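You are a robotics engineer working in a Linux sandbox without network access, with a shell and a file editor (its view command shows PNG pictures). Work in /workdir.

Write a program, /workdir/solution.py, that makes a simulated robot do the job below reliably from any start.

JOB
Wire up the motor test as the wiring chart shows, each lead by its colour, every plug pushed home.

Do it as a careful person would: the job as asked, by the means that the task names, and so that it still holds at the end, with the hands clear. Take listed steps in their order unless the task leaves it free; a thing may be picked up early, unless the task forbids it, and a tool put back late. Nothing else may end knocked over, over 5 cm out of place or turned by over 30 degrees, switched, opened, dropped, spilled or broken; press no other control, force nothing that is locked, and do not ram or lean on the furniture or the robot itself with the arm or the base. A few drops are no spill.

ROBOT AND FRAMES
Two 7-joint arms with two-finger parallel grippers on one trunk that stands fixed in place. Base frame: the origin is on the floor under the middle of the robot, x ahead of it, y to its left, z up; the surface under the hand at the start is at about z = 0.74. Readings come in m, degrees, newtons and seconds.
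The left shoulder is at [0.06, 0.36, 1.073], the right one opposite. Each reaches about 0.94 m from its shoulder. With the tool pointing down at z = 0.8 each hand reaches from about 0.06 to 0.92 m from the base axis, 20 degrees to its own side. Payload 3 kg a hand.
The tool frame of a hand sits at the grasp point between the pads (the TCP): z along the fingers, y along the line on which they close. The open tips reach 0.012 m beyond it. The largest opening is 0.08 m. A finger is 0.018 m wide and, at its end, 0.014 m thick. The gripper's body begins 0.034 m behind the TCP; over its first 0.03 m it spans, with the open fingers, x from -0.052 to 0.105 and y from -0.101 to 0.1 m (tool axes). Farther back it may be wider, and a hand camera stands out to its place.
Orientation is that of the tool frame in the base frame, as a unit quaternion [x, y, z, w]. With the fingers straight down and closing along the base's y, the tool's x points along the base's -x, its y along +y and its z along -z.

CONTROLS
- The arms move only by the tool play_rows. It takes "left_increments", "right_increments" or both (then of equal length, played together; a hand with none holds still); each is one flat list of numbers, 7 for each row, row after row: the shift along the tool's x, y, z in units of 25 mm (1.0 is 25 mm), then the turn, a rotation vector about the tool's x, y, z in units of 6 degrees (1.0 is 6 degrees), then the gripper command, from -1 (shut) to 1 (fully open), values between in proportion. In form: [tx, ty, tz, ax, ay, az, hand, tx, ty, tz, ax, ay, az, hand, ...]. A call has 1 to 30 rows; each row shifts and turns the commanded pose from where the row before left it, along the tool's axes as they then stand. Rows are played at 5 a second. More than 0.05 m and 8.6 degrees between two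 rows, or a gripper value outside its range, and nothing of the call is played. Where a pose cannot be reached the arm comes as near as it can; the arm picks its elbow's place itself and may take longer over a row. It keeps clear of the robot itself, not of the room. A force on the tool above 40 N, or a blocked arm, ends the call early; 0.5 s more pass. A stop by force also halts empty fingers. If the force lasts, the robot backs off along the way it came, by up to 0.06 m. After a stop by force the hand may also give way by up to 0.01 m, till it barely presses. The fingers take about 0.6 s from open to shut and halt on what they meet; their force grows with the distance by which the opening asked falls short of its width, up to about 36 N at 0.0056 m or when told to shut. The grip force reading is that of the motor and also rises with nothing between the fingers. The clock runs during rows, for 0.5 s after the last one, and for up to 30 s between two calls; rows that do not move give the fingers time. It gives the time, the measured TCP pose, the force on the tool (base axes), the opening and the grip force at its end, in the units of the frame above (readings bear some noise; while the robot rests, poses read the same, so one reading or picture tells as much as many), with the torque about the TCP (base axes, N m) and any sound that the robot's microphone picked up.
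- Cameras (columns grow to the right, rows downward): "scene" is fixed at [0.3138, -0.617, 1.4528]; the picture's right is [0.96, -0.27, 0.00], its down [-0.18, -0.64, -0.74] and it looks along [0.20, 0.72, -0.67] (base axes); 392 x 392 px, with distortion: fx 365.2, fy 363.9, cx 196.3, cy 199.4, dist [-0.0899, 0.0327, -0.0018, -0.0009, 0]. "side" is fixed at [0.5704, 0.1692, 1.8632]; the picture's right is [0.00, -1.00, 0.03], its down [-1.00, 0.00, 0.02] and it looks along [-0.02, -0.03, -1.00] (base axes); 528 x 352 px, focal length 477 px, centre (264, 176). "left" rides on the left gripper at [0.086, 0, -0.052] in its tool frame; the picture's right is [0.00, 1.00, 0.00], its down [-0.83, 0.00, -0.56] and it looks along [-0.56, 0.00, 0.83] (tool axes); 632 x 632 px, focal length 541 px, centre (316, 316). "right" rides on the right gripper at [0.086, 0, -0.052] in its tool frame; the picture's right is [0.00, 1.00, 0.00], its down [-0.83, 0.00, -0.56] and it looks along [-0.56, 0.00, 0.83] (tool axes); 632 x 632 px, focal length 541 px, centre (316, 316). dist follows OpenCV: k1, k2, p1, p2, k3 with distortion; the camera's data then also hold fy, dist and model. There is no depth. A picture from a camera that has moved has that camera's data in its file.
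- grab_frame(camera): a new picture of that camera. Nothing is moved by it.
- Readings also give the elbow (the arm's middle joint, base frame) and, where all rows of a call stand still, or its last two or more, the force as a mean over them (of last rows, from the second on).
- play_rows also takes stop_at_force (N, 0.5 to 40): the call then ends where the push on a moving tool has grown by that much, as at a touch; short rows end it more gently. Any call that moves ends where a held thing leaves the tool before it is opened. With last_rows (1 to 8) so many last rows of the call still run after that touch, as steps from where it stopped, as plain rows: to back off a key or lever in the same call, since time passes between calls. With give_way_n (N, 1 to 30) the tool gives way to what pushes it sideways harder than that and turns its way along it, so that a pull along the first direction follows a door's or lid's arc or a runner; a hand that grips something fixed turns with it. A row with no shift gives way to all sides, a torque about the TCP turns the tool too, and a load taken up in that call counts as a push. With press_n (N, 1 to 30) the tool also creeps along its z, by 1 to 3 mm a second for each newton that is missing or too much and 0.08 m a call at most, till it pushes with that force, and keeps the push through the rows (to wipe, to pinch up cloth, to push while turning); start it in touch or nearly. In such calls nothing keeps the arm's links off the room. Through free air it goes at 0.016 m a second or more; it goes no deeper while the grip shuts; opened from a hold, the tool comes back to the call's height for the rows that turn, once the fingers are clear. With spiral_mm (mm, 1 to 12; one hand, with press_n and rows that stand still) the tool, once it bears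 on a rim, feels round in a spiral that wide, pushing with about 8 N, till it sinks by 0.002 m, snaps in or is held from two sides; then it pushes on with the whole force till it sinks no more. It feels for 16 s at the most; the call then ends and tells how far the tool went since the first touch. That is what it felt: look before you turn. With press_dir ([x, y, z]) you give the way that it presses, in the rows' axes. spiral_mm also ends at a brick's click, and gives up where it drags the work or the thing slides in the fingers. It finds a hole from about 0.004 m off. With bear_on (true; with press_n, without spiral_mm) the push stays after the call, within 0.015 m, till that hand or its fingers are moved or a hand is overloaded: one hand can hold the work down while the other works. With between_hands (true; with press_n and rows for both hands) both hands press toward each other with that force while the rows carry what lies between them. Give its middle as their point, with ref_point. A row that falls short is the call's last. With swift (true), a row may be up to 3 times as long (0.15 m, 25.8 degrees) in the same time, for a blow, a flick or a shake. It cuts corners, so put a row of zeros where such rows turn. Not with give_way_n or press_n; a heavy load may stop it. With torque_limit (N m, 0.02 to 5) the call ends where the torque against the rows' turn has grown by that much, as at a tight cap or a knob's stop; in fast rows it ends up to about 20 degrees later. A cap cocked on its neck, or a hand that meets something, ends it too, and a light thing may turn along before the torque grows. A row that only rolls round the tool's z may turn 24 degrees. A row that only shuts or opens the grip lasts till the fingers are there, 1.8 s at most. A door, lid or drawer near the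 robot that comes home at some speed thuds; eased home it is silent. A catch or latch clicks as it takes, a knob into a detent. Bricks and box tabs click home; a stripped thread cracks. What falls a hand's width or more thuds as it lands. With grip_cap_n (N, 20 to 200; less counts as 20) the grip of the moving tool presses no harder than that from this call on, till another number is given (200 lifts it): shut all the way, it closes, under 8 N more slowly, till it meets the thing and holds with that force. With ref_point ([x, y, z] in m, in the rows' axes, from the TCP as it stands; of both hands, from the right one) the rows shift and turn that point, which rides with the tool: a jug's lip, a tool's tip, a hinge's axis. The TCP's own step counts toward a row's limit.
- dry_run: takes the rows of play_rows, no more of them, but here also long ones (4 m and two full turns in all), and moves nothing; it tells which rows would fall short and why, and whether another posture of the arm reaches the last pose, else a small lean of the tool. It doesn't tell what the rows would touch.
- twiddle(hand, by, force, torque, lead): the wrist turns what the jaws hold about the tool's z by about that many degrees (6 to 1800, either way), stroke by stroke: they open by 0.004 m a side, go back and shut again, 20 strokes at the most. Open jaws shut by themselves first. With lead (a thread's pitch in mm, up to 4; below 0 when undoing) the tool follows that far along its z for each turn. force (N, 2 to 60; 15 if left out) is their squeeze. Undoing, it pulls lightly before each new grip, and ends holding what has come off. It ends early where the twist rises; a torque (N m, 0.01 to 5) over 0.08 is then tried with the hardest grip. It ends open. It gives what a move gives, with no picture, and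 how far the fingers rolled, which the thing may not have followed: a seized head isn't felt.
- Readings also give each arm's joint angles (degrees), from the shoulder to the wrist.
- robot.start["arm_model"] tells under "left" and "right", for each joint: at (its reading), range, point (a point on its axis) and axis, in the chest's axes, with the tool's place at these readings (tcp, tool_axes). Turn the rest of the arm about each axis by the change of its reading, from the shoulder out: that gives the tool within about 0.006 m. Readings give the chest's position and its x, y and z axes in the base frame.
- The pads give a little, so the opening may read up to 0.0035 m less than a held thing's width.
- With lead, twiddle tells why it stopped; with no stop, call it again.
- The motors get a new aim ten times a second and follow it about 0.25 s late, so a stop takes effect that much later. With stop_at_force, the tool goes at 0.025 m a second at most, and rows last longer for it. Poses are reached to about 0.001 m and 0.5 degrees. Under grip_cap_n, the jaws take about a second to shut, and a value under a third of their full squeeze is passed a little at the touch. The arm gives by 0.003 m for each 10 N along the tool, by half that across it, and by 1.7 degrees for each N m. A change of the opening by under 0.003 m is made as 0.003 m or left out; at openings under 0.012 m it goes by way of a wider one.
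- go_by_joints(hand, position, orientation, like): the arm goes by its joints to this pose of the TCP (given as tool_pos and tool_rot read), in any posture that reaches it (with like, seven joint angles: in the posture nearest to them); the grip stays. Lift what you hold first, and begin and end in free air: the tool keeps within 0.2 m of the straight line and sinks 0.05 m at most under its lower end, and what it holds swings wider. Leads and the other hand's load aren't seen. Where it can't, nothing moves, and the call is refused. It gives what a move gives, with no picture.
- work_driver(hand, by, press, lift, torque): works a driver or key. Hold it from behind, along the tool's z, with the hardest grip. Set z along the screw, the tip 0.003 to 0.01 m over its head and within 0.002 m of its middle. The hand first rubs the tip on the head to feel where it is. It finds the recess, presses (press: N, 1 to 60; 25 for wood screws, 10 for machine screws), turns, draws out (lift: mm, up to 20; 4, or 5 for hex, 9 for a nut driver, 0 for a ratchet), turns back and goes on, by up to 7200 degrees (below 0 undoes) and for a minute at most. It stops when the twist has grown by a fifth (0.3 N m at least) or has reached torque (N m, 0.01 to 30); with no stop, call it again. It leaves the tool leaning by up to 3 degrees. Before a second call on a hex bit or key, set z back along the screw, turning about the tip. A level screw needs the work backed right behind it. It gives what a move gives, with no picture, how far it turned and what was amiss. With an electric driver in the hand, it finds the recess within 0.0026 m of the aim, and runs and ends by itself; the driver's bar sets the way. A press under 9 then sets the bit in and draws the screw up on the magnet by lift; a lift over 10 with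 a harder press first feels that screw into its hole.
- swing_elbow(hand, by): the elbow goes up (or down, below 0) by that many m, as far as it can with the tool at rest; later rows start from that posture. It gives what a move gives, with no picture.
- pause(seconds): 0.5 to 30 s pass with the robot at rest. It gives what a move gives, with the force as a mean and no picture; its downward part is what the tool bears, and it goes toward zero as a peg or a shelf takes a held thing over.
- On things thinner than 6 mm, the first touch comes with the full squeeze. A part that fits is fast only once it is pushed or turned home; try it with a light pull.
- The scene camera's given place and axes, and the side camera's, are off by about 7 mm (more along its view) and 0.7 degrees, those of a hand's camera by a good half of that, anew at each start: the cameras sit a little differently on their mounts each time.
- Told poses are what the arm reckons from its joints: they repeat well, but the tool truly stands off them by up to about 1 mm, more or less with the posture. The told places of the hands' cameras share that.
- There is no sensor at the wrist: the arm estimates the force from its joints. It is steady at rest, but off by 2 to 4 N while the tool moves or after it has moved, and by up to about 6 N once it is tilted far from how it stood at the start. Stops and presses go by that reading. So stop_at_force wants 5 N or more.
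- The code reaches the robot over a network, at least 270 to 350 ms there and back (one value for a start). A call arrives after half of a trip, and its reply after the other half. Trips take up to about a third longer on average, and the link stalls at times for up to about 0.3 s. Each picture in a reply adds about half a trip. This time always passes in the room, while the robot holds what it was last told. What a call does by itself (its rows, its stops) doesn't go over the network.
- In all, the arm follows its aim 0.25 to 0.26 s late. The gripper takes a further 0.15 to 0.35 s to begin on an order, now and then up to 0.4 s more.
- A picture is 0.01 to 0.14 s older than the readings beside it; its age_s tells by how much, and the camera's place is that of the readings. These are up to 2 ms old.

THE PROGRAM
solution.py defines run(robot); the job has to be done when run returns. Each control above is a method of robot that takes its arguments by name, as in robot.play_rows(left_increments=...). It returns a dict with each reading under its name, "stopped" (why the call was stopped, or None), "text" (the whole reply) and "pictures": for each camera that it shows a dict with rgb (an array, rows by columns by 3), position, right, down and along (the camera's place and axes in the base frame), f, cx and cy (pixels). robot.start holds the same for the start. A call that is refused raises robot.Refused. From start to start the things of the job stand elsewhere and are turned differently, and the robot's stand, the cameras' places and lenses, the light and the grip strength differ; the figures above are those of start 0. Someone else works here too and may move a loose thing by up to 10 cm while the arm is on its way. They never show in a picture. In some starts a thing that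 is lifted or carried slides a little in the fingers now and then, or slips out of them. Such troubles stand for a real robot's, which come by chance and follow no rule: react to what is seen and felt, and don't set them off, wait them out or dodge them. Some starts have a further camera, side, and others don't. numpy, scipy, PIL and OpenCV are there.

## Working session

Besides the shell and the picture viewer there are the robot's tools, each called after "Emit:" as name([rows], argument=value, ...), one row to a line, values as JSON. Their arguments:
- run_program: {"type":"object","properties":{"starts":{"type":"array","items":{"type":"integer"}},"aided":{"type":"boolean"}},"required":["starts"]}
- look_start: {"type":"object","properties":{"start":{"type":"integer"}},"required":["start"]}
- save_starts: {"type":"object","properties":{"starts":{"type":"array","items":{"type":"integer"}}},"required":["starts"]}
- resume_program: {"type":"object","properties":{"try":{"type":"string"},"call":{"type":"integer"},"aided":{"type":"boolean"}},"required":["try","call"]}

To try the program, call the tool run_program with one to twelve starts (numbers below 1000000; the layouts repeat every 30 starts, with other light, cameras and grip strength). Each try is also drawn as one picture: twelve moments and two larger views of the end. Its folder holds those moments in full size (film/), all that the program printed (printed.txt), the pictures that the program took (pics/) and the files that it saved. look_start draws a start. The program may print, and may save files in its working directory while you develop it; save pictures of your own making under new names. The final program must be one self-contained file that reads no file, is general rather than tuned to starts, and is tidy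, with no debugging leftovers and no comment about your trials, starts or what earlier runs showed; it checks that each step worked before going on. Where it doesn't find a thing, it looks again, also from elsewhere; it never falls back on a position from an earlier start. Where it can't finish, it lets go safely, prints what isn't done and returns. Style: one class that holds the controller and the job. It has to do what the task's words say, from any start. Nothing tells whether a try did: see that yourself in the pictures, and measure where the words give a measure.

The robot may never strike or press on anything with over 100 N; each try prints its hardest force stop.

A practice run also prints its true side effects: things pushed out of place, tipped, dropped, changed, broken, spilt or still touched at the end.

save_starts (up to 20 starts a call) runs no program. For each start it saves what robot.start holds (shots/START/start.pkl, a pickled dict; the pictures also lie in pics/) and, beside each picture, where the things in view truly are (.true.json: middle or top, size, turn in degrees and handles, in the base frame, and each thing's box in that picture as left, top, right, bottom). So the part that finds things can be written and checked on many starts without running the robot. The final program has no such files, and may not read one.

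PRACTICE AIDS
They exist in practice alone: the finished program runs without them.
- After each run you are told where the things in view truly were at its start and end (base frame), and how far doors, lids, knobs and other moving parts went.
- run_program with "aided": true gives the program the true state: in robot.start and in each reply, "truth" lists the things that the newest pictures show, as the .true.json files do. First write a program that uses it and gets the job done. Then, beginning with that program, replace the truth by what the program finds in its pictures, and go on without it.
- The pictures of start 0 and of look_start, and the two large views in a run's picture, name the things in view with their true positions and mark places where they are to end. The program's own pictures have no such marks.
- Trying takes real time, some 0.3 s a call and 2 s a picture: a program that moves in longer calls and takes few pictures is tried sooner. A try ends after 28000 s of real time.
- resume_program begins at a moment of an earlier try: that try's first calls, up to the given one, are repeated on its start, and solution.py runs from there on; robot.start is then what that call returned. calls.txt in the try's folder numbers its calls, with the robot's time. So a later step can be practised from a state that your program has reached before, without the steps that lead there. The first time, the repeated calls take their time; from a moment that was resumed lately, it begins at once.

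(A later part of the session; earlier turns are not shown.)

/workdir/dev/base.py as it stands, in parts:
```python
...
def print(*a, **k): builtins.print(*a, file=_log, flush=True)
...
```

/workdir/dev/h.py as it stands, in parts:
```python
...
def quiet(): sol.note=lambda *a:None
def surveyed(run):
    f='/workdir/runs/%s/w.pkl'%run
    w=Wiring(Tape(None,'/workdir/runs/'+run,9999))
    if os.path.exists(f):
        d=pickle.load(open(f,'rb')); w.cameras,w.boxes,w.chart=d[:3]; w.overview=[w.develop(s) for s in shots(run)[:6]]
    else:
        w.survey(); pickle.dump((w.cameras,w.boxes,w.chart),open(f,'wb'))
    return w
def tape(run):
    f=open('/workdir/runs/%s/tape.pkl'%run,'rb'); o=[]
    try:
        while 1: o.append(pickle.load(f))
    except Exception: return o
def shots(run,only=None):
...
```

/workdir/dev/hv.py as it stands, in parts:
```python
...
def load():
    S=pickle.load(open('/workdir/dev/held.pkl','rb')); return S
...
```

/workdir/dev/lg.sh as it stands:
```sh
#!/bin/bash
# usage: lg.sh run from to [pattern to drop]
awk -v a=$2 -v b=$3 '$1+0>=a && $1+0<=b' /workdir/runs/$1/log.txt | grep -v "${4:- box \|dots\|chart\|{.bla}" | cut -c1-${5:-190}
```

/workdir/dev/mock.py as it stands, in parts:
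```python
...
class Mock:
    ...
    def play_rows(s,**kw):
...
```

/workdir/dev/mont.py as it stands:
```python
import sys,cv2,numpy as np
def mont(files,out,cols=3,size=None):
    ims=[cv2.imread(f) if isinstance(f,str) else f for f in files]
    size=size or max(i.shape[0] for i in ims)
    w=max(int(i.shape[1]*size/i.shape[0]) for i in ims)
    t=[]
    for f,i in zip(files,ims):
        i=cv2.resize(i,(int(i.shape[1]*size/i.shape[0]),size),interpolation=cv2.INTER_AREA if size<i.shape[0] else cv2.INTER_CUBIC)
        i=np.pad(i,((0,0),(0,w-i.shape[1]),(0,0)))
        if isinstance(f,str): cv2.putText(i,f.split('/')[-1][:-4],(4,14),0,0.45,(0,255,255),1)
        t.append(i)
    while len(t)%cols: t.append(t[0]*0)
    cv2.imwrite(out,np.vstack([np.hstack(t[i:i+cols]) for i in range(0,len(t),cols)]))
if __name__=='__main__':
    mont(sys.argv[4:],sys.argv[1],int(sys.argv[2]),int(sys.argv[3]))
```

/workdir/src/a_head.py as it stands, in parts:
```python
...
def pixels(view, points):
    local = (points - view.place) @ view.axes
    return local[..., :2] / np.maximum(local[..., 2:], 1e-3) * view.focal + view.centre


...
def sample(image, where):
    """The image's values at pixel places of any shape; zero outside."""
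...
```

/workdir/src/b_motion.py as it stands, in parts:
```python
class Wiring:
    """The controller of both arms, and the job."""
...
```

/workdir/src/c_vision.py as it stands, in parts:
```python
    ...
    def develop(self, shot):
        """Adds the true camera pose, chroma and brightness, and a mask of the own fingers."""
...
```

View /workdir/v/a.png

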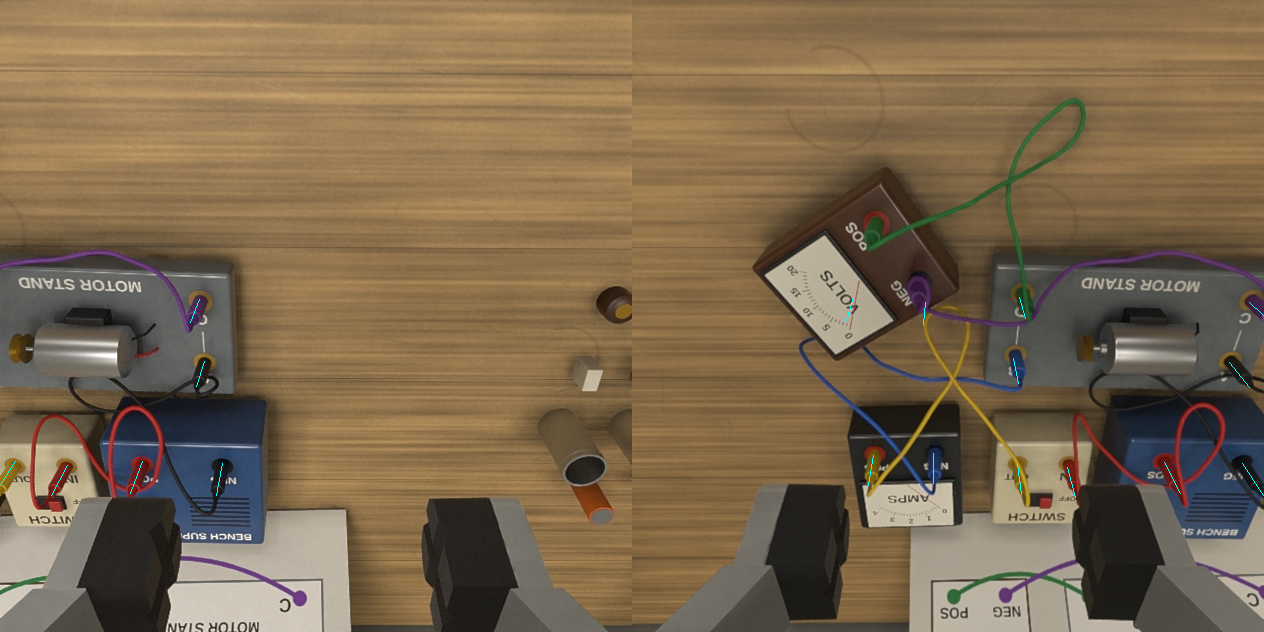

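```bash
cd /workdir; ls runs/018_start3 runs/018_start3/film | head -60; grep -n "=====\|home\|grasp\|STOP\|spot" runs/018_start3/log.txt | cut -c1-150 | sed 's/TRUE.*//'
```

```text
runs/018_start3:
calls.txt
film
film.png
held.pkl
log.txt
pics
printed.txt
solution.py
tape.pkl
w.pkl

runs/018_start3/film:
00_0s.png
01_47s.png
02_86s.png
03_130s.png
04_189s.png
05_277s.png
06_343s.png
07_471s.png
08_652s.png
09_812s.png
10_950s.png
11_1093s.png
19: 12   27 ===== green ['stand D', 'voltmeter POS']
21: 14   33 grasp green left [0.494  0.2326 0.755 ] [-20.   0.   0.] cost 1.3 score 0.92 [0.494  0.2326 0.7458] 160 
26: 18   42 spot [0.36  0.12  0.746] cost 0.0 room 0.147 apart 0.164 anchor 0.246
58: 46   94 home stand D True [-2.3  0.4 16.9]
61: 48   99 ===== green ['voltmeter POS']
67: 55  118 grasp green left [0.3734 0.1671 0.7551] [-63.   0.   0.] cost 2.7 score 0.60 [0.3734 0.1671 0.7459] 117 
103: 87  177 home voltmeter POS True [-2.   0.6 17.3]
106: 89  181 ===== purple ['stand C', 'voltmeter NEG']
110: 93  190 grasp purple right [ 0.609  -0.3464  0.7551] [-2.  0.  0.] cost 1.2 score 0.98 [ 0.609  -0.3464  0.7459] 178 
115: 97  199 spot [0.36  0.04  0.746] cost 0.0 room 0.144 apart 0.227 anchor 0.242
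146:124  252 home voltmeter NEG True [-0.5  0.  16.2]
149:126  256 ===== purple ['stand C']
156:134  277 grasp purple right [ 0.4187 -0.0618  0.7553] [-59.   0.   0.] cost 2.1 score 0.98 [ 0.4187 -0.0618  0.7461] 109 
191:165  333 home stand C True [-2.2 -0.4 17. ]
194:167  337 ===== black ['supply NEG', 'stand A']
197:170  344 grasp black right [ 0.4751 -0.3071  0.755 ] [38.  0.  0.] cost 1.3 score 0.91 [ 0.4751 -0.3071  0.7458] -142 
203:175  356 spot [0.36  0.06  0.746] cost 0.0 room 0.145 apart 0.324 anchor 0.241
230:197  403 home stand A True [-1.2 -0.5 15.8]
233:199  408 ===== black ['supply NEG']
238:205  422 grasp black left [ 0.4118 -0.04    0.7553] [-45.   0.   0.] cost 2.4 score 0.83 [ 0.4118 -0.04    0.7461] 135 
296:268  518 spot [0.38  0.24  0.746] cost 0.0 room 0.153 apart 0.171 anchor 0.239
301:272  528 ===== black ['supply NEG']
307:279  543 grasp black left [0.3815 0.2358 0.7551] [-205.    0.    0.] cost 3.6 score 0.41 [0.3815 0.2358 0.7459] -25 
343:311  606 home supply NEG True [-1.2  0.1 16.4]
346:313  610 ===== blue ['ammeter NEG', 'stand B']
349:316  618 grasp blue left [0.5267 0.3543 0.7551] [1. 0. 0.] cost 1.3 score 0.93 [0.5267 0.3543 0.7459] -179 
354:320  628 spot [0.36  0.02  0.746] cost 0.0 room 0.144 apart 0.355 anchor 0.240
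382:343  675 home stand B True [-2.3 -0.4 16.5]
385:345  679 ===== blue ['ammeter NEG']
390:351  691 grasp blue right [0.4113 0.0975 0.7551] [-37.   0.   0.] cost 1.4 score 0.94 [0.4113 0.0975 0.7459] 143 
424:381  746 home ammeter NEG True [-1.3  0.4 15.9]
427:383  750 ===== red ['supply POS', 'switch IN']
434:391  769 grasp red left [0.6009 0.2831 0.7551] [-190.    0.    0.] cost 3.7 score 0.87 [0.6009 0.2831 0.7459] -34 
440:396  785 spot [0.6   0.3   0.746] cost 0.0 room 0.134 apart 0.184 anchor 0.240
475:428  841 home supply POS True [-2.9  0.3 17.2]
478:430  845 ===== red ['switch IN']
483:436  858 grasp red left [0.6246 0.3429 0.755 ] [-127.    0.    0.] cost 2.6 score 0.81 [0.6246 0.3429 0.7458] 53 
518:467  918 home switch IN True [-1.2  0.3 17.3]
521:469  923 ===== yellow ['switch OUT', 'ammeter POS']
525:473  931 grasp yellow right [ 0.5068 -0.4523  0.7551] [12.  0.  0.] cost 1.0 score 0.99 [ 0.5068 -0.4523  0.7459] -168 
530:477  942 spot [ 0.54  -0.38   0.746] cost 0.0 room 0.162 apart 1.000 anchor 0.239
563:507  997 home ammeter POS True [-1.8  0.3 15.8]
566:509 1001 ===== yellow ['switch OUT']
571:515 1013 grasp yellow right [ 0.5686 -0.4337  0.7551] [82.  0.  0.] cost 1.1 score 0.99 [ 0.5686 -0.4337  0.7459] -98 
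607:547 1074 home switch OUT True [-1.2  0.4 16.5]
```

```bash
cd /workdir; python3 - <<'EOF'
import cv2,numpy as np
ims=[cv2.imread('runs/018_start3/film/'+f) for f in ['05_277s.png','06_343s.png','07_471s.png','08_652s.png','09_812s.png','10_950s.png']]
print(ims[0].shape)
ims=[cv2.resize(i,(520,int(520*i.shape[0]/i.shape[1]))) for i in ims]
cv2.imwrite('v/a.png',np.vstack([np.hstack(ims[:3]),np.hstack(ims[3:])]))
EOF
cat runs/018_start3/printed.txt | tail -5; tail -3 runs/018_start3/calls.txt
```

```text
(400, 640, 3)
not plugged: [] set()
554 1088.6 s grab_frame
555 1090.5 s go_by_joints
556 1092.6 s go_by_joints
```

View /workdir/v/a.png

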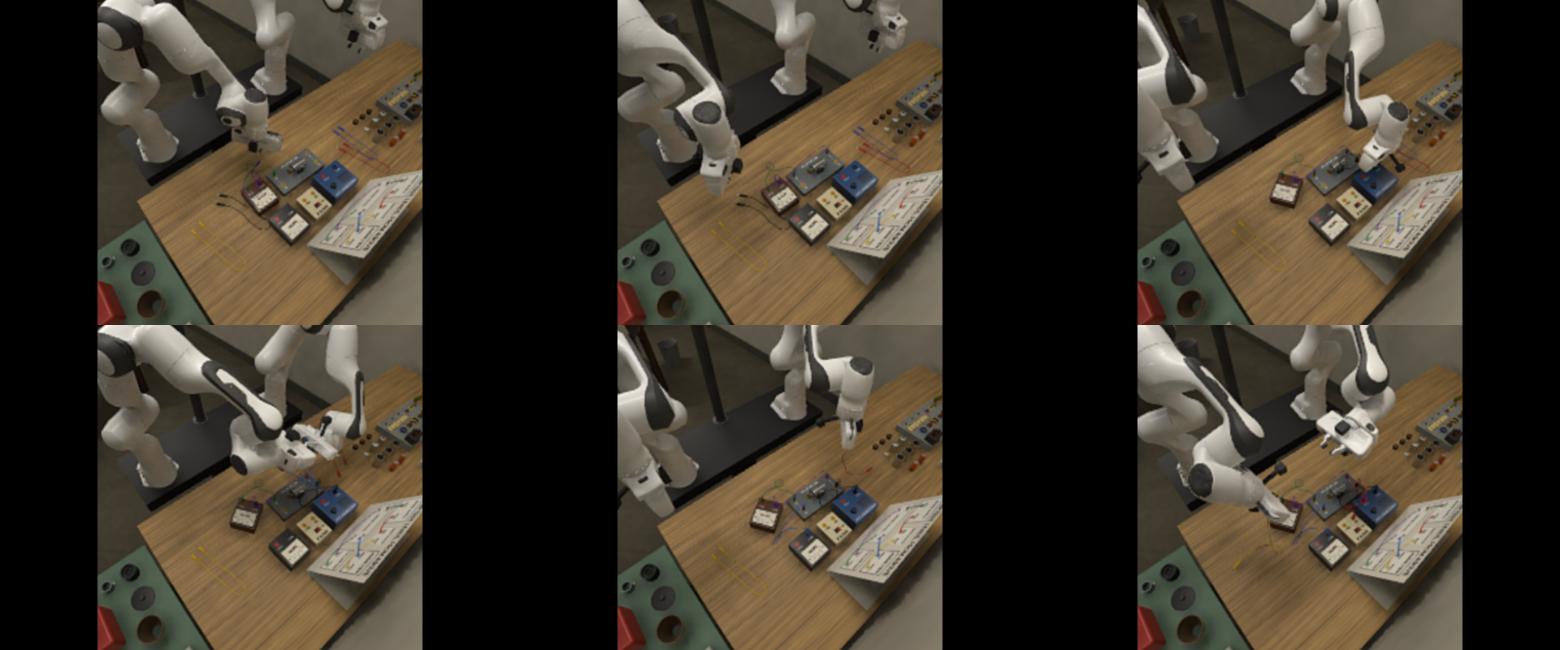

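```bash
cd /workdir; dev/lg.sh 018_start3 165 206 'xxx' 170 | sed 's/TRUE.*//'; ls runs/018_start3/pics | awk -F_ '$1+0>=160 && $1+0<=210' | tr '\n' ' '; cat dev/pk.py
```

```text
165  333 home stand C True [-2.2 -0.4 17. ]
166  335    fingers right 0.024 0.0243 0.1
167  337    move right [0.5296 0.131  0.99  ] [165.  -0.   0.] err [ 0.  -0.1  0.3] F [-0.5 -1.1 -0.2] w 0.0243 q [  42   27    5   93   -3   60 -117]
167  337 ===== black ['supply NEG', 'stand A']
168  343    swing right [ 0.47   -0.3089  0.97  ] [39.  0.  0.] [  5 -14   2 151   1  43 -32] None
169  344    move right [ 0.47   -0.3089  0.8552] [39.  0.  0.] err [-0.7  0.  -0.3] F [-0.2 -2.2  0.3] w 0.0201 q [  5   3   2 154   0  23 -32]
170  344 grasp black right [ 0.4751 -0.3071  0.755 ] [38.  0.  0.] cost 1.3 score 0.91 [ 0.4751 -0.3071  0.7458] -142 
171  347    move right [ 0.4751 -0.3071  0.79  ] [38.  0.  0.] err [-0.  -0.2  0.4] F [-1.2  0.1 -0.7] w 0.0201 q [  6  16   1 151  -2  13 -30]
172  349    move right [ 0.4751 -0.3071  0.755 ] [38.  0.  0.] err [ 0.4 -0.8 -0.2] F [ 0.1 -2.2  1. ] w 0.0201 q [  6  23   1 150  -2   7 -30]
173  351    fingers right 0 0.0103 40.2
174  354    move right [ 0.5064 -0.2822  0.97  ] [38.  0.  0.] err [-0.5  1.6  0.3] F [ 0.3 -1.5 -2.1] w 0.0103 q [  6  -8   4 144   1  44 -29]
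175  356    swing right [ 0.5064 -0.2822  0.97  ] [-35.   0.   0.] [  7  -8   3 144   0  44  44] None
175  356 spot [0.36  0.06  0.746] cost 0.0 room 0.145 apart 0.324 anchor 0.241
176  362    move right [0.3309 0.0193 1.22  ] [-20.   0.   0.] err [0.4 0.3 0.7] F [-0.3  0.6  0.3] w 0.0103 q [ 20 -20  28 115  10  83  67]
177  366    move right [ 0.5229 -0.0922  1.0294] [-90.   0.  35.] err [0.8 1.  1. ] F [ 1.4 -0.8 -1.2] w 0.0103 q [  8  -3  15 133  48  46  80]
177  366    move left [0.5229 0.1322 1.0872] [-90.   0. -75.] err [-1.6 -0.1  0.3] F [ 1.8  1.6 -1.1] w 0.0262 q [  16   -4  -10  137   82   75 -131]
178  366 held 1 score 0.61 sides 0.12 face 0.94 front [12.6 -0.5  9. ] slant 91.6 
179  368    move left [ 0.5231 -0.061   1.0358] [-90.   0. -74.] err [-0.2 -0.5 -0.1] F [ 3.2 -1.7 -4.1] w 0.0262 q [  28   10    3  125  100   57 -134]
180  370    fingers left 0 0.0023 40.2
181  372    fingers right 0.03 0.0304 0.1
182  376    move right [ 0.5233 -0.0927  1.0177] [-90.   0. 126.] err [-0.2 -1.2 -0. ] F [ 0.5  1.  -4.1] w 0.0304 q [ -3  32  10 130 106 118  20]
183  376 held 15 score 0.39 sides 0.78 face 0.13 front [-1.5  0.1 24.2] slant -0.0 
184  378    fingers right 0 0.0106 40.3
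185  380    fingers left 0.026 0.0262 0.0
186  381    move left [ 0.5231 -0.0033  1.0525] [-90.   0. -74.] err [-0.5 -0.4  0.4] F [ 2.2 -0.7 -0.2] w 0.0262 q [  24    4    1  130   96   61 -133]
187  386    move right [ 0.5229 -0.0936  1.0176] [-45.   0.   0.] err [0.  0.7 0. ] F [ 1.3 -1.8  0.4] w 0.0106 q [ 22   1   8 126   0  53  75]
187  386    move left [0.42 0.48 1.1 ] [-90.   0.   0.] err [0.  0.1 0.1] F [-0.2  1.4  0. ] w 0.0262 q [ -11  -31   -7  145   -4   66 -105]
187  386 insert stand A right yaw 115.0
188  390    swing right [0.5911 0.1284 0.971 ] [115.   0.   0.] [ 41  36   2  81  -1  63 -72] None
189  392    move right [0.5911 0.1284 0.874 ] [115.   0.   0.] err [-0.1 -0.2  0.1] F [-1.7 -1.  -0.2] w 0.0106 q [ 41  44   2  83  -2  53 -71]
190  392 held 1 score 0.53 sides 0.32 face 0.66 front [-1.2 -0.6 23.7] slant -0.0 
190  392 ring [ 0.5 -0.6  0. ] 0.28
191  394    move right [0.5914 0.1272 0.8227] [115.   0.   0.] err [ 0.1  0.4 -0.1] F [ 0.4 -1.1 -0.8] w 0.0106 q [ 40  48   3  83  -3  49 -71]
192  394 held 15 score 0.27 sides 0.33 face 0.23 front [-0.6 -0.3 23.3] slant -0.0 
192  394 ring [0.2 0.5 0. ] 0.29
193  396    move right [0.5916 0.1277 0.8137] [115.   0.   0.] err [-0.2  0.   0.5] F [ 1.  -0.2  0.2] w 0.0106 q [ 40  49   3  83  -3  48 -71]
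194  398 peck (0, 0) start [-0.3  0.   3.5] end [-0.4  0.9 -4.6] depth 4.6 F [-1.7 -0.1  3.7]
195  399 peck (0, 0) start [-0.3  0.   3.5] end [-0.2  0.8 -8.1] depth 8.1 F [-0.8 -1.5  2.4]
196  402 press 26 True [0.5914 0.1304 0.7572] F [-10.3  -6.7  25. ] w 0.011
197  403 home stand A True [-1.2 -0.5 15.8]
198  405    fingers right 0.024 0.0239 0.1
199  408    move right [0.5912 0.1289 0.99  ] [115.  -0.   0.] err [ 1.5 -1.2 -2.1] F [ 0.2 -0.1 -1.3] w 0.0239 q [ 39  36   5  79  -3  65 -71]
199  408 ===== black ['supply NEG']
200  411    swing right [ 0.42 -0.48  1.1 ] [90.  0.  0.] [ -17  -31   -2  145   -1   66 -108] None
201  416    swing left [0.3382 0.06   1.0511] [ 0.  0. 15.] [ 58 -17 -14 138   7  69  42] None
202  417    move left [0.3382 0.06   1.0511] [ 0.  0. 15.] err [ 0.  -0.1  0.2] F [0.6 0.9 1.2] w 0.0441 q [ 58 -17 -14 138   7  69  42]
204  422    move left [ 0.4125 -0.0408  0.8552] [-43.   0.   0.] err [ 0.  -0.3  0.4] F [-0.6  0.8  0.9] w 0.0201 q [ 62  18 -12 131   7  31   1]
205  422 grasp black left [ 0.4118 -0.04    0.7553] [-45.   0.   0.] cost 2.4 score 0.83 [ 0.4118 -0.04    0.7461] 135 
206  424    move left [ 0.4118 -0.04    0.7903] [-45.   0.   0.] err [ 0.1  1.1 -0.9] F [-0.6  0.7  2.8] w 0.0201 q [ 58  27  -9 130  10  24  -4]
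164_right.json 164_right.png 170_right.json 170_right.png 176_right.json 176_right.png 185_right.json 185_right.png 187_right.json 187_right.png 204_right.json 204_right.png from h import *
# usage: pk.py out cols size run:n,n run:n
out,cols,size=sys.argv[1],int(sys.argv[2]),int(sys.argv[3]); ims=[]
for a in sys.argv[4:]:
    run,ns=a.split(':'); 
    for s in shots(run,[int(x) for x in ns.split(',')]):
        im=cv2.resize(s.rgb.astype('u1')[...,::-1].copy(),(size,size),interpolation=cv2.INTER_AREA)
        cv2.putText(im,'%s %d %s'%(run,s.n,s.hand[0]),(5,16),0,0.5,(0,255,255),1); ims.append(im)
while len(ims)%cols: ims.append(ims[0]*0)
cv2.imwrite(out,np.vstack([np.hstack(ims[i:i+cols]) for i in range(0,len(ims),cols)]))
```

```bash
cd /workdir/dev; python3 pk.py ../v/a.png 3 480 018_start3:170,178,183,190,203,205
```

```text
(no output)
```

View /workdir/v/a.png

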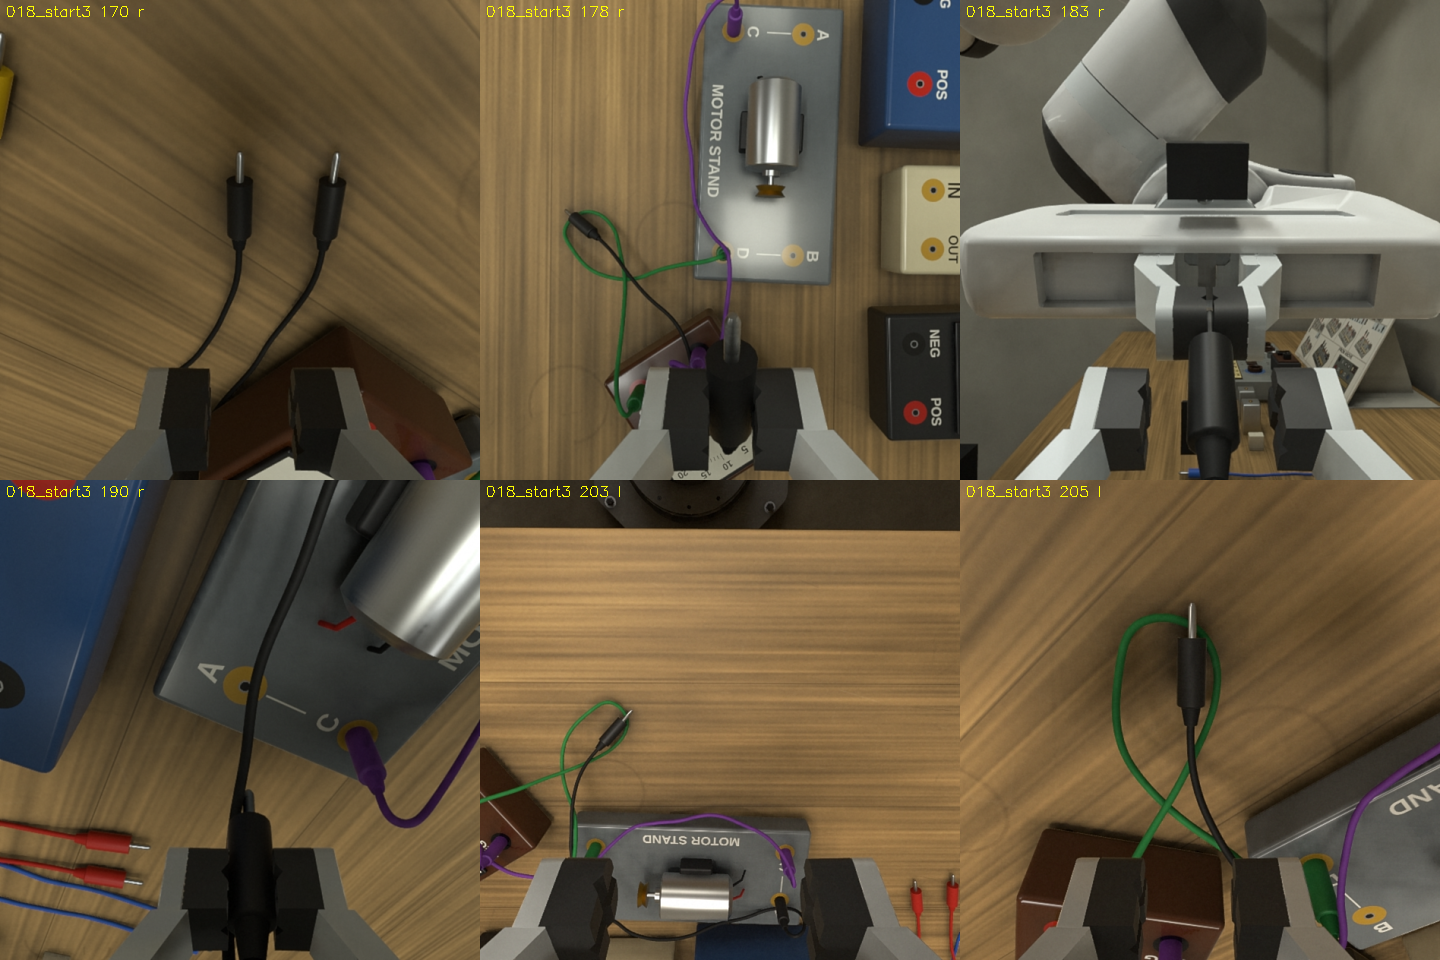

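```bash
cd /workdir; sed -n 170,180p runs/018_start3/calls.txt; cp solution.py sol_018_dev.py; cat > solution.py <<'EOF'
import pickle, cv2, numpy as np
def run(robot):
    f=open('/workdir/runs/018_start3/tape.pkl','rb'); T=[pickle.load(f) for _ in range(179)]
    ims=[]
    def snap(tag,r):
        im=robot.grab_frame(camera='scene')['pictures']['scene']['rgb'][...,::-1].copy()
        cv2.putText(im,tag,(5,16),0,0.5,(0,255,255),1); cv2.imwrite('s_%02d.png'%len(ims),im); ims.append(im)
        print(tag,r['right_tool_pos'],r['right_ft_force'])
    snap('173',robot.start)
    for n in range(174,178):
        name,kw,_=T[n]
        if name=='play_rows':
            N=len(list(kw.values())[0])//7
            for a in range(0,N,5):
                r=robot.play_rows(**{k:v[a*7:a*7+35] for k,v in kw.items()}); snap('%d.%d'%(n,a),r)
        else:
            r=getattr(robot,name)(**kw); snap(str(n),r)
EOF
```

```text
170 344.9 s grab_frame
171 346.8 s play_rows
172 349.2 s play_rows
173 350.9 s play_rows
174 353.7 s play_rows
175 356.5 s go_by_joints
176 362.2 s play_rows
177 365.8 s play_rows
178 366.1 s grab_frame
179 368.4 s play_rows
180 370.1 s play_rows
```

Emit:
resume_program(try="018_start3", call=173)

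```text
start 3: the program ran to its end; ended at 376 s after 21 calls; force stops 0; side effects: mt black lead b is still touched; picture: runs/019_start3/film.png
truly, at the start (base frame, m): red lead middle [0.737, 0.339, 0.743]; red plug middle [0.604, 0.328, 0.746], turned -81.0 degrees; red plug middle [0.612, 0.289, 0.746], turned -77.0 degrees; yellow lead middle [0.63, -0.406, 0.742]; yellow plug middle [0.496, -0.414, 0.746], turned -78.0 degrees; yellow plug middle [0.504, -0.453, 0.746], turned -78.0 degrees; blue lead middle [0.654, 0.375, 0.743]; blue plug middle [0.519, 0.394, 0.746], turned -90.0 degrees; blue plug middle [0.524, 0.354, 0.746], turned -88.0 degrees; black lead middle [0.579, -0.244, 0.742]; black plug middle [0.447, -0.278, 0.746], turned -51.0 degrees; black plug middle [0.472, -0.309, 0.746], turned -51.0 degrees; green lead middle [0.614, 0.198, 0.742]; green plug middle [0.491, 0.234, 0.746], turned -109.0 degrees; green plug middle [0.477, 0.195, 0.746], turned -109.0 degrees; purple lead middle [0.739, -0.331, 0.742]
truly, at the end (base frame, m): red lead middle [0.737, 0.339, 0.743]; red plug middle [0.604, 0.328, 0.746], turned -81.0 degrees; red plug middle [0.612, 0.289, 0.746], turned -77.0 degrees; yellow lead middle [0.63, -0.406, 0.742]; yellow plug middle [0.496, -0.414, 0.746], turned -78.0 degrees; yellow plug middle [0.504, -0.453, 0.746], turned -78.0 degrees; blue lead middle [0.654, 0.375, 0.743]; blue plug middle [0.519, 0.394, 0.746], turned -90.0 degrees; blue plug middle [0.524, 0.354, 0.746], turned -88.0 degrees; black lead middle [0.459, -0.084, 0.848]; black plug middle [0.361, 0.047, 0.746], turned -133.0 degrees; black plug middle [0.524, -0.085, 1.025], turned 180.0 degrees; green lead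 middle [0.44, -0.081, 0.787]; green plug middle [0.524, -0.059, 0.783], turned 113.0 degrees; green plug middle [0.461, -0.174, 0.801], turned -163.0 degrees; purple lead middle [0.508, -0.021, 0.798]
173 [0.4752, -0.3076, 0.7548] [0.2, -2.1, 1.3]
174.0 [0.4838, -0.2995, 0.8377] [-0.5, -0.4, -1.9]
174.5 [0.5064, -0.2808, 0.9698] [0.4, -1.2, -1.4]
175 [0.5065, -0.2821, 0.97] [-0.3, -1.7, -2.6]
176.0 [0.4838, -0.2856, 1.1296] [-0.1, -0.1, -2.3]
176.5 [0.4612, -0.2904, 1.2876] [0.5, -1.3, -0.9]
176.10 [0.4064, -0.1668, 1.3198] [-1.4, -1.9, -1.9]
176.15 [0.3444, -0.0111, 1.3202] [1.0, -1.3, -0.9]
176.20 [0.3314, 0.0197, 1.2199] [1.7, 0.4, 1.1]
177.0 [0.4279, -0.0356, 1.1254] [-2.5, 0.3, -1.5]
177.5 [0.5243, -0.0925, 1.0297] [2.0, -0.9, -3.4]
```

```bash
cd /workdir; cp sol_018_dev.py solution.py; python3 - <<'EOF'
import cv2,numpy as np,glob
ims=[cv2.imread(f) for f in sorted(glob.glob('runs/019_start3/s_*.png'))]
o=[]
for i in ims:
    c=cv2.resize(i[130:350,90:310],(385,385),interpolation=cv2.INTER_CUBIC); c[:22,:80]=i[:22,:80]; o.append(c)
o.append(o[0]*0)
cv2.imwrite('v/a.png',np.vstack([np.hstack(o[k:k+4]) for k in (0,4,8)]))
EOF
```

```text
(no output)
```

View /workdir/v/a.png

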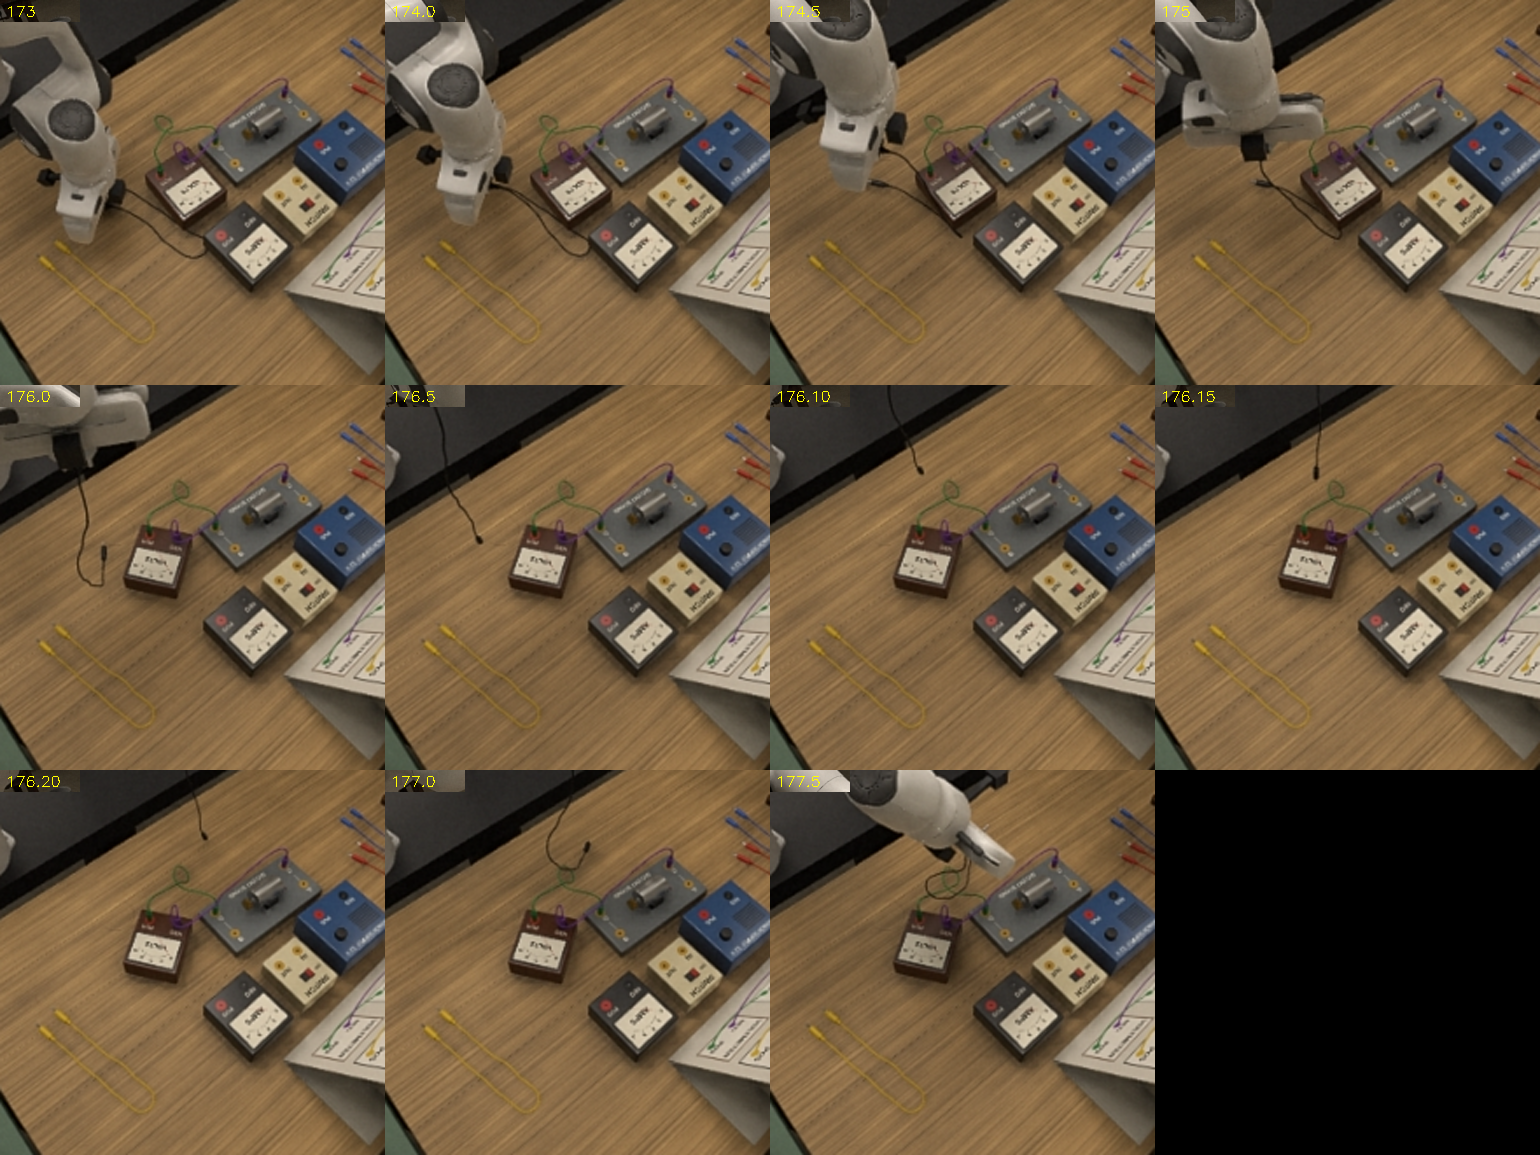

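```bash
cd /workdir; cat > solution.py <<'EOF'
import numpy as np
def run(robot):
    p=np.array(robot.start['right_tool_pos'])
    for q,n in (((0.45,-0.2,0.9),8),((0.45,-0.2,0.77),6),((0.60,-0.2,0.77),20),((0.55,-0.2,0.95),8)):
        d=(np.array(q)-p)/n/0.025*[-1,1,-1]; r=robot.play_rows(right_increments=[*d,0,0,0,-1]*n); p=np.array(r['right_tool_pos']); print(p,r['right_ft_force'])
EOF
cd dev; cat > t21.py <<'EOF'
from h import *
quiet()
run='018_start3'; d='/workdir/runs/%s/'%run
ss=shots(run); w=Wiring.__new__(Wiring); w.cameras,w.boxes,_=pickle.load(open(d+'w.pkl','rb'))[:3]; w.home={}
ims=[]
for s in ss:
    if s.n>171: break
    v=w.develop(s); c=pixels(v,np.array([0.59,-0.23,0.745]))
    if c.min()>30 and c.max()<600 and sample(v.free,c)>0.9:
        k=v.focal/np.linalg.norm(v.place-[0.59,-0.23,0.745]); M=cv2.getRotationMatrix2D(tuple(c),0,2000/k); M[:,2]+=[200,200]-c
        im=cv2.warpAffine(np.clip(v.rgb*1.5,0,255).astype('u1')[...,::-1].copy(),M,(400,400),flags=cv2.INTER_CUBIC); cv2.putText(im,str(s.n),(5,16),0,0.5,(0,255,255),1); ims.append(im)
ims=ims[:8]
while len(ims)%4: ims.append(ims[0]*0)
cv2.imwrite('../v/a.png',np.vstack([np.hstack(ims[i:i+4]) for i in range(0,len(ims),4)]))
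EOF
python3 t21.py
```

```text
(no output)
```

Emit:
run_program(starts=[3], aided=true)

```text
start 3: the program ran to its end; ended at 9 s after 4 calls; force stops 1, the hardest at 40 N; side effects: none; picture: runs/020_start3/film.png
truly, at the start (base frame, m): red lead middle [0.737, 0.339, 0.743]; red plug middle [0.604, 0.328, 0.746], turned -81.0 degrees; red plug middle [0.612, 0.289, 0.746], turned -77.0 degrees; yellow lead middle [0.63, -0.406, 0.742]; yellow plug middle [0.496, -0.414, 0.746], turned -78.0 degrees; yellow plug middle [0.504, -0.453, 0.746], turned -78.0 degrees; blue lead middle [0.654, 0.375, 0.743]; blue plug middle [0.519, 0.394, 0.746], turned -90.0 degrees; blue plug middle [0.524, 0.354, 0.746], turned -88.0 degrees; black lead middle [0.579, -0.244, 0.742]; black plug middle [0.447, -0.278, 0.746], turned -51.0 degrees; black plug middle [0.472, -0.309, 0.746], turned -51.0 degrees; green lead middle [0.614, 0.198, 0.742]; green plug middle [0.491, 0.234, 0.746], turned -109.0 degrees; green plug middle [0.477, 0.195, 0.746], turned -109.0 degrees; purple lead middle [0.739, -0.331, 0.742]
truly, at the end (base frame, m): red lead middle [0.737, 0.339, 0.743]; red plug middle [0.604, 0.328, 0.746], turned -81.0 degrees; red plug middle [0.612, 0.289, 0.746], turned -77.0 degrees; yellow lead middle [0.63, -0.406, 0.742]; yellow plug middle [0.496, -0.414, 0.746], turned -78.0 degrees; yellow plug middle [0.504, -0.453, 0.746], turned -78.0 degrees; blue lead middle [0.654, 0.375, 0.743]; blue plug middle [0.519, 0.394, 0.746], turned -90.0 degrees; blue plug middle [0.524, 0.354, 0.746], turned -88.0 degrees; black lead middle [0.579, -0.244, 0.742]; black plug middle [0.447, -0.278, 0.746], turned -51.0 degrees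; black plug middle [0.472, -0.309, 0.746], turned -51.0 degrees; green lead middle [0.614, 0.198, 0.742]; green plug middle [0.491, 0.234, 0.746], turned -109.0 degrees; green plug middle [0.477, 0.195, 0.746], turned -109.0 degrees; purple lead middle [0.739, -0.331, 0.742]
[ 0.4503 -0.1997  0.8992] [-0.1, -1.0, 1.1]
[ 0.4506 -0.2005  0.771 ] [-1.6, -0.4, 0.4]
[ 0.4941 -0.2014  0.7703] [-1.6, -0.6, -0.3]
[ 0.5497 -0.1993  0.9511] [-1.3, -1.8, -0.9]
```

View /workdir/v/a.png

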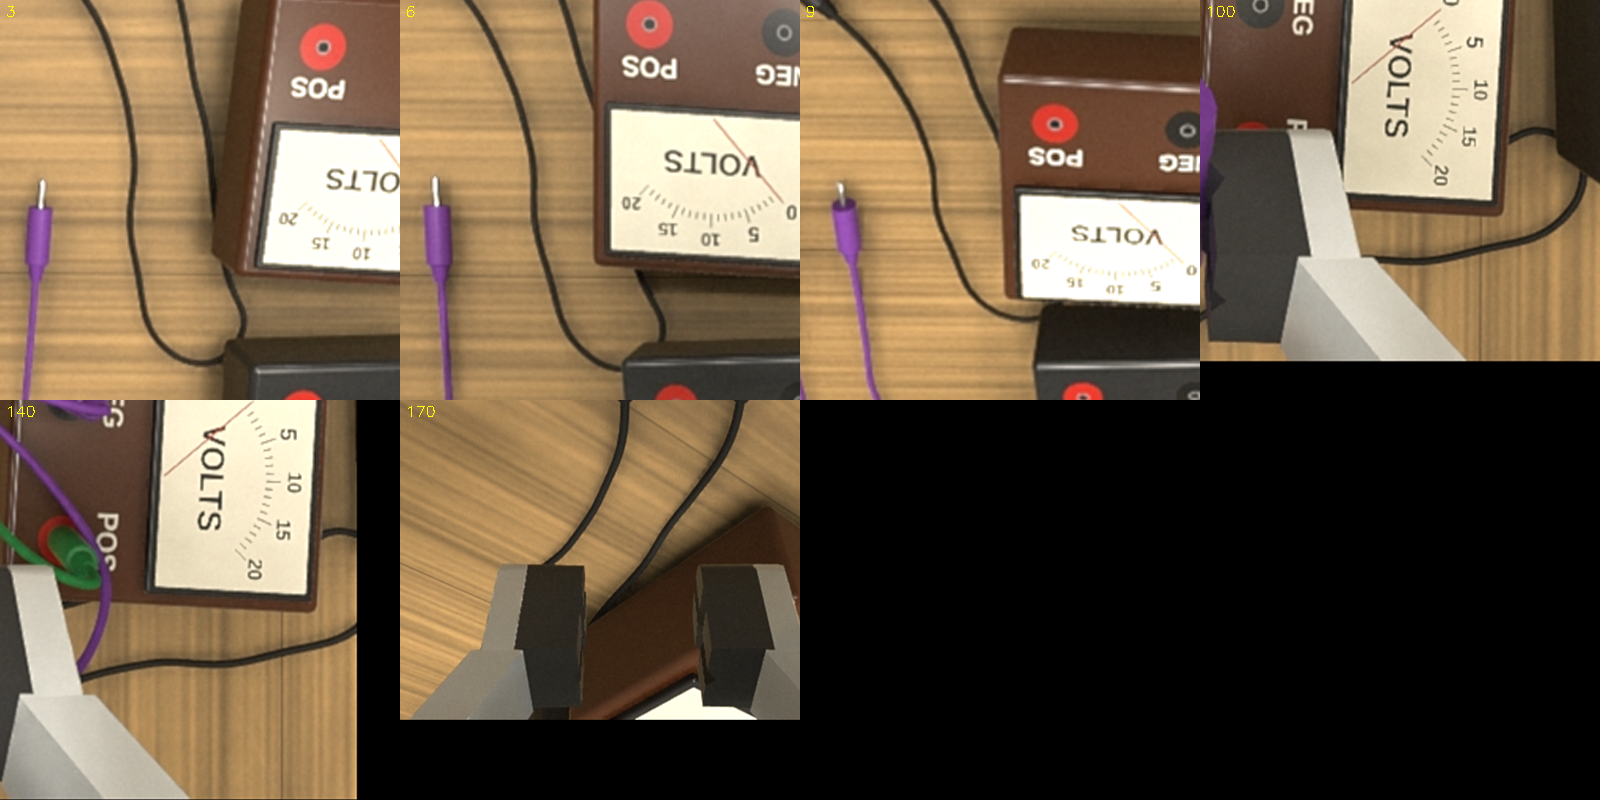

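```bash
cd /workdir; cp sol_018_dev.py solution.py; python3 - <<'EOF'
import cv2,numpy as np,glob
im=cv2.imread('runs/020_start3/film.png'); print(im.shape)
cv2.imwrite('v/a.png',cv2.resize(im,None,fx=0.8,fy=0.8,interpolation=cv2.INTER_AREA))
EOF
```

```text
(1000, 1280, 3)
```

View /workdir/v/a.png

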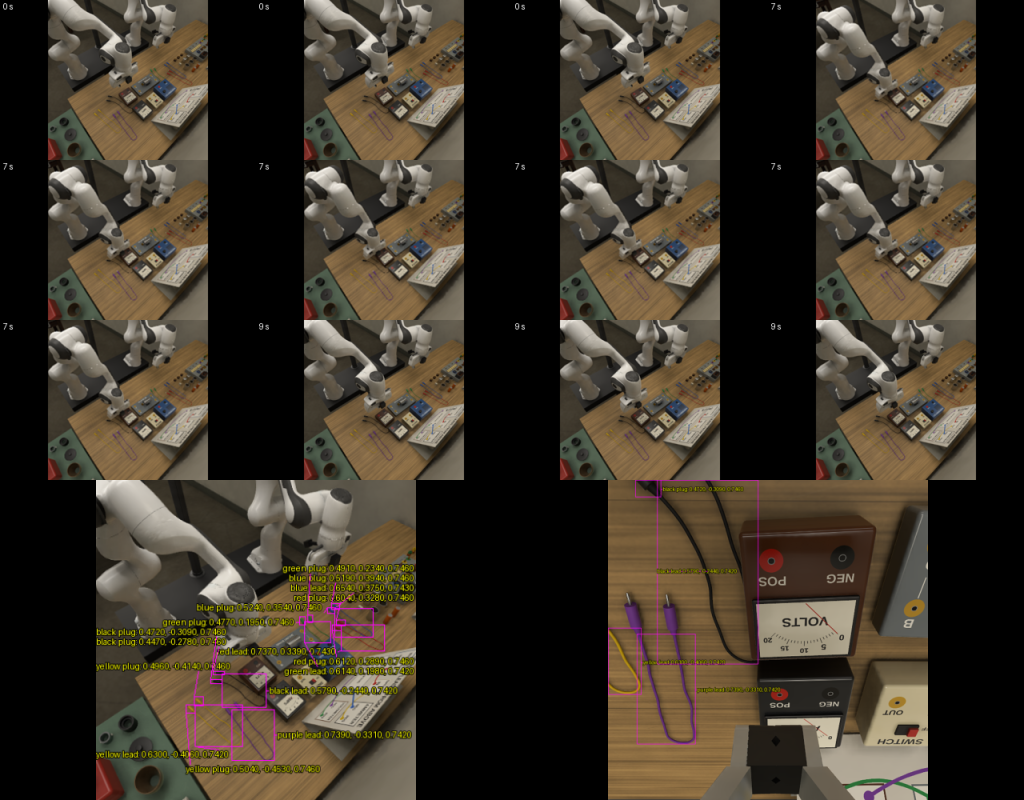

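```bash
cd /workdir; cat > solution.py <<'EOF'
import pickle, cv2, numpy as np
def run(robot):
    f=open('/workdir/runs/018_start3/tape.pkl','rb'); T=[pickle.load(f) for _ in range(179)]
    ims=[]
    def snap(tag,r):
        im=robot.grab_frame(camera='scene')['pictures']['scene']['rgb'][...,::-1].copy()
        cv2.putText(im,tag,(5,16),0,0.5,(0,255,255),1); cv2.imwrite('s_%02d.png'%len(ims),im); ims.append(im)
        print(tag,r['right_tool_pos'],r['right_ft_force'])
    for n in (174,175):
        name,kw,_=T[n]; r=getattr(robot,name)(**kw)
    snap('175',r)
    row=np.array(T[176][1]['right_increments'][:7])*[.5,.5,.5,.5,.5,.5,1]
    for k in range(11):
        r=robot.play_rows(right_increments=row.tolist()); snap('up %d'%k,r)
EOF
```

```text
(no output)
```

Emit:
resume_program(try="018_start3", call=173)

```text
start 3: the program ran to its end; ended at 375 s after 25 calls; force stops 0; side effects: mt black lead b is still touched; picture: runs/021_start3/film.png
truly, at the start (base frame, m): red lead middle [0.737, 0.339, 0.743]; red plug middle [0.604, 0.328, 0.746], turned -81.0 degrees; red plug middle [0.612, 0.289, 0.746], turned -77.0 degrees; yellow lead middle [0.63, -0.406, 0.742]; yellow plug middle [0.496, -0.414, 0.746], turned -78.0 degrees; yellow plug middle [0.504, -0.453, 0.746], turned -78.0 degrees; blue lead middle [0.654, 0.375, 0.743]; blue plug middle [0.519, 0.394, 0.746], turned -90.0 degrees; blue plug middle [0.524, 0.354, 0.746], turned -88.0 degrees; black lead middle [0.579, -0.244, 0.742]; black plug middle [0.447, -0.278, 0.746], turned -51.0 degrees; black plug middle [0.472, -0.309, 0.746], turned -51.0 degrees; green lead middle [0.614, 0.198, 0.742]; green plug middle [0.491, 0.234, 0.746], turned -109.0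 degrees; green plug middle [0.477, 0.195, 0.746], turned -109.0 degrees; purple lead middle [0.739, -0.331, 0.742]
truly, at the end (base frame, m): red lead middle [0.737, 0.339, 0.743]; red plug middle [0.604, 0.328, 0.746], turned -81.0 degrees; red plug middle [0.612, 0.289, 0.746], turned -77.0 degrees; yellow lead middle [0.63, -0.406, 0.742]; yellow plug middle [0.496, -0.414, 0.746], turned -78.0 degrees; yellow plug middle [0.504, -0.453, 0.746], turned -78.0 degrees; blue lead middle [0.654, 0.375, 0.743]; blue plug middle [0.519, 0.394, 0.746], turned -90.0 degrees; blue plug middle [0.524, 0.354, 0.746], turned -88.0 degrees; black lead middle [0.499, -0.302, 0.928]; black plug middle [0.42, -0.256, 0.748], turned 117.0 degrees; black plug middle [0.479, -0.287, 1.137], turned -118.0 degrees; green lead middle [0.439, -0.081, 0.792]; green plug middle [0.524, -0.059, 0.783], turned 113.0 degrees; green plug middle [0.464, -0.176, 0.801], turned -161.0 degrees; purple lead middle [0.508, -0.022, 0.798]
175 [0.5068, -0.2824, 0.97] [0.2, -0.9, -1.2]
up 0 [0.5044, -0.2823, 0.986] [0.5, -2.6, -2.2]
up 1 [0.5023, -0.2827, 1.0009] [1.5, -0.7, -3.5]
up 2 [0.4998, -0.2838, 1.0171] [1.0, -1.0, -5.5]
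up 3 [0.4975, -0.284, 1.0336] [0.5, -0.8, -5.0]
up 4 [0.4955, -0.2839, 1.0498] [0.5, -1.2, -4.3]
up 5 [0.493, -0.2848, 1.0653] [0.0, -1.4, -3.0]
up 6 [0.4906, -0.2852, 1.0811] [-0.9, -0.1, -3.9]
up 7 [0.4889, -0.286, 1.0974] [1.0, -2.8, -3.7]
up 8 [0.487, -0.2868, 1.1128] [0.0, -1.3, -4.3]
up 9 [0.4848, -0.2871, 1.1308] [0.2, -0.9, -1.6]
up 10 [0.482, -0.2884, 1.1444] [-2.0, -1.9, -1.2]
```

```bash
cd /workdir; cp sol_018_dev.py solution.py; python3 - <<'EOF'
import cv2,numpy as np,glob
ims=[cv2.imread(f) for f in sorted(glob.glob('runs/021_start3/s_*.png'))]
o=[]
for i in ims:
    c=cv2.resize(i[180:300,120:240],(360,360),interpolation=cv2.INTER_CUBIC); c=np.clip(c*1.5,0,255).astype('u1'); c[:22,:80]=i[:22,:80]; o.append(c)
cv2.imwrite('v/a.png',np.vstack([np.hstack(o[k:k+4]) for k in (0,4,8)]))
EOF
```

```text
(no output)
```

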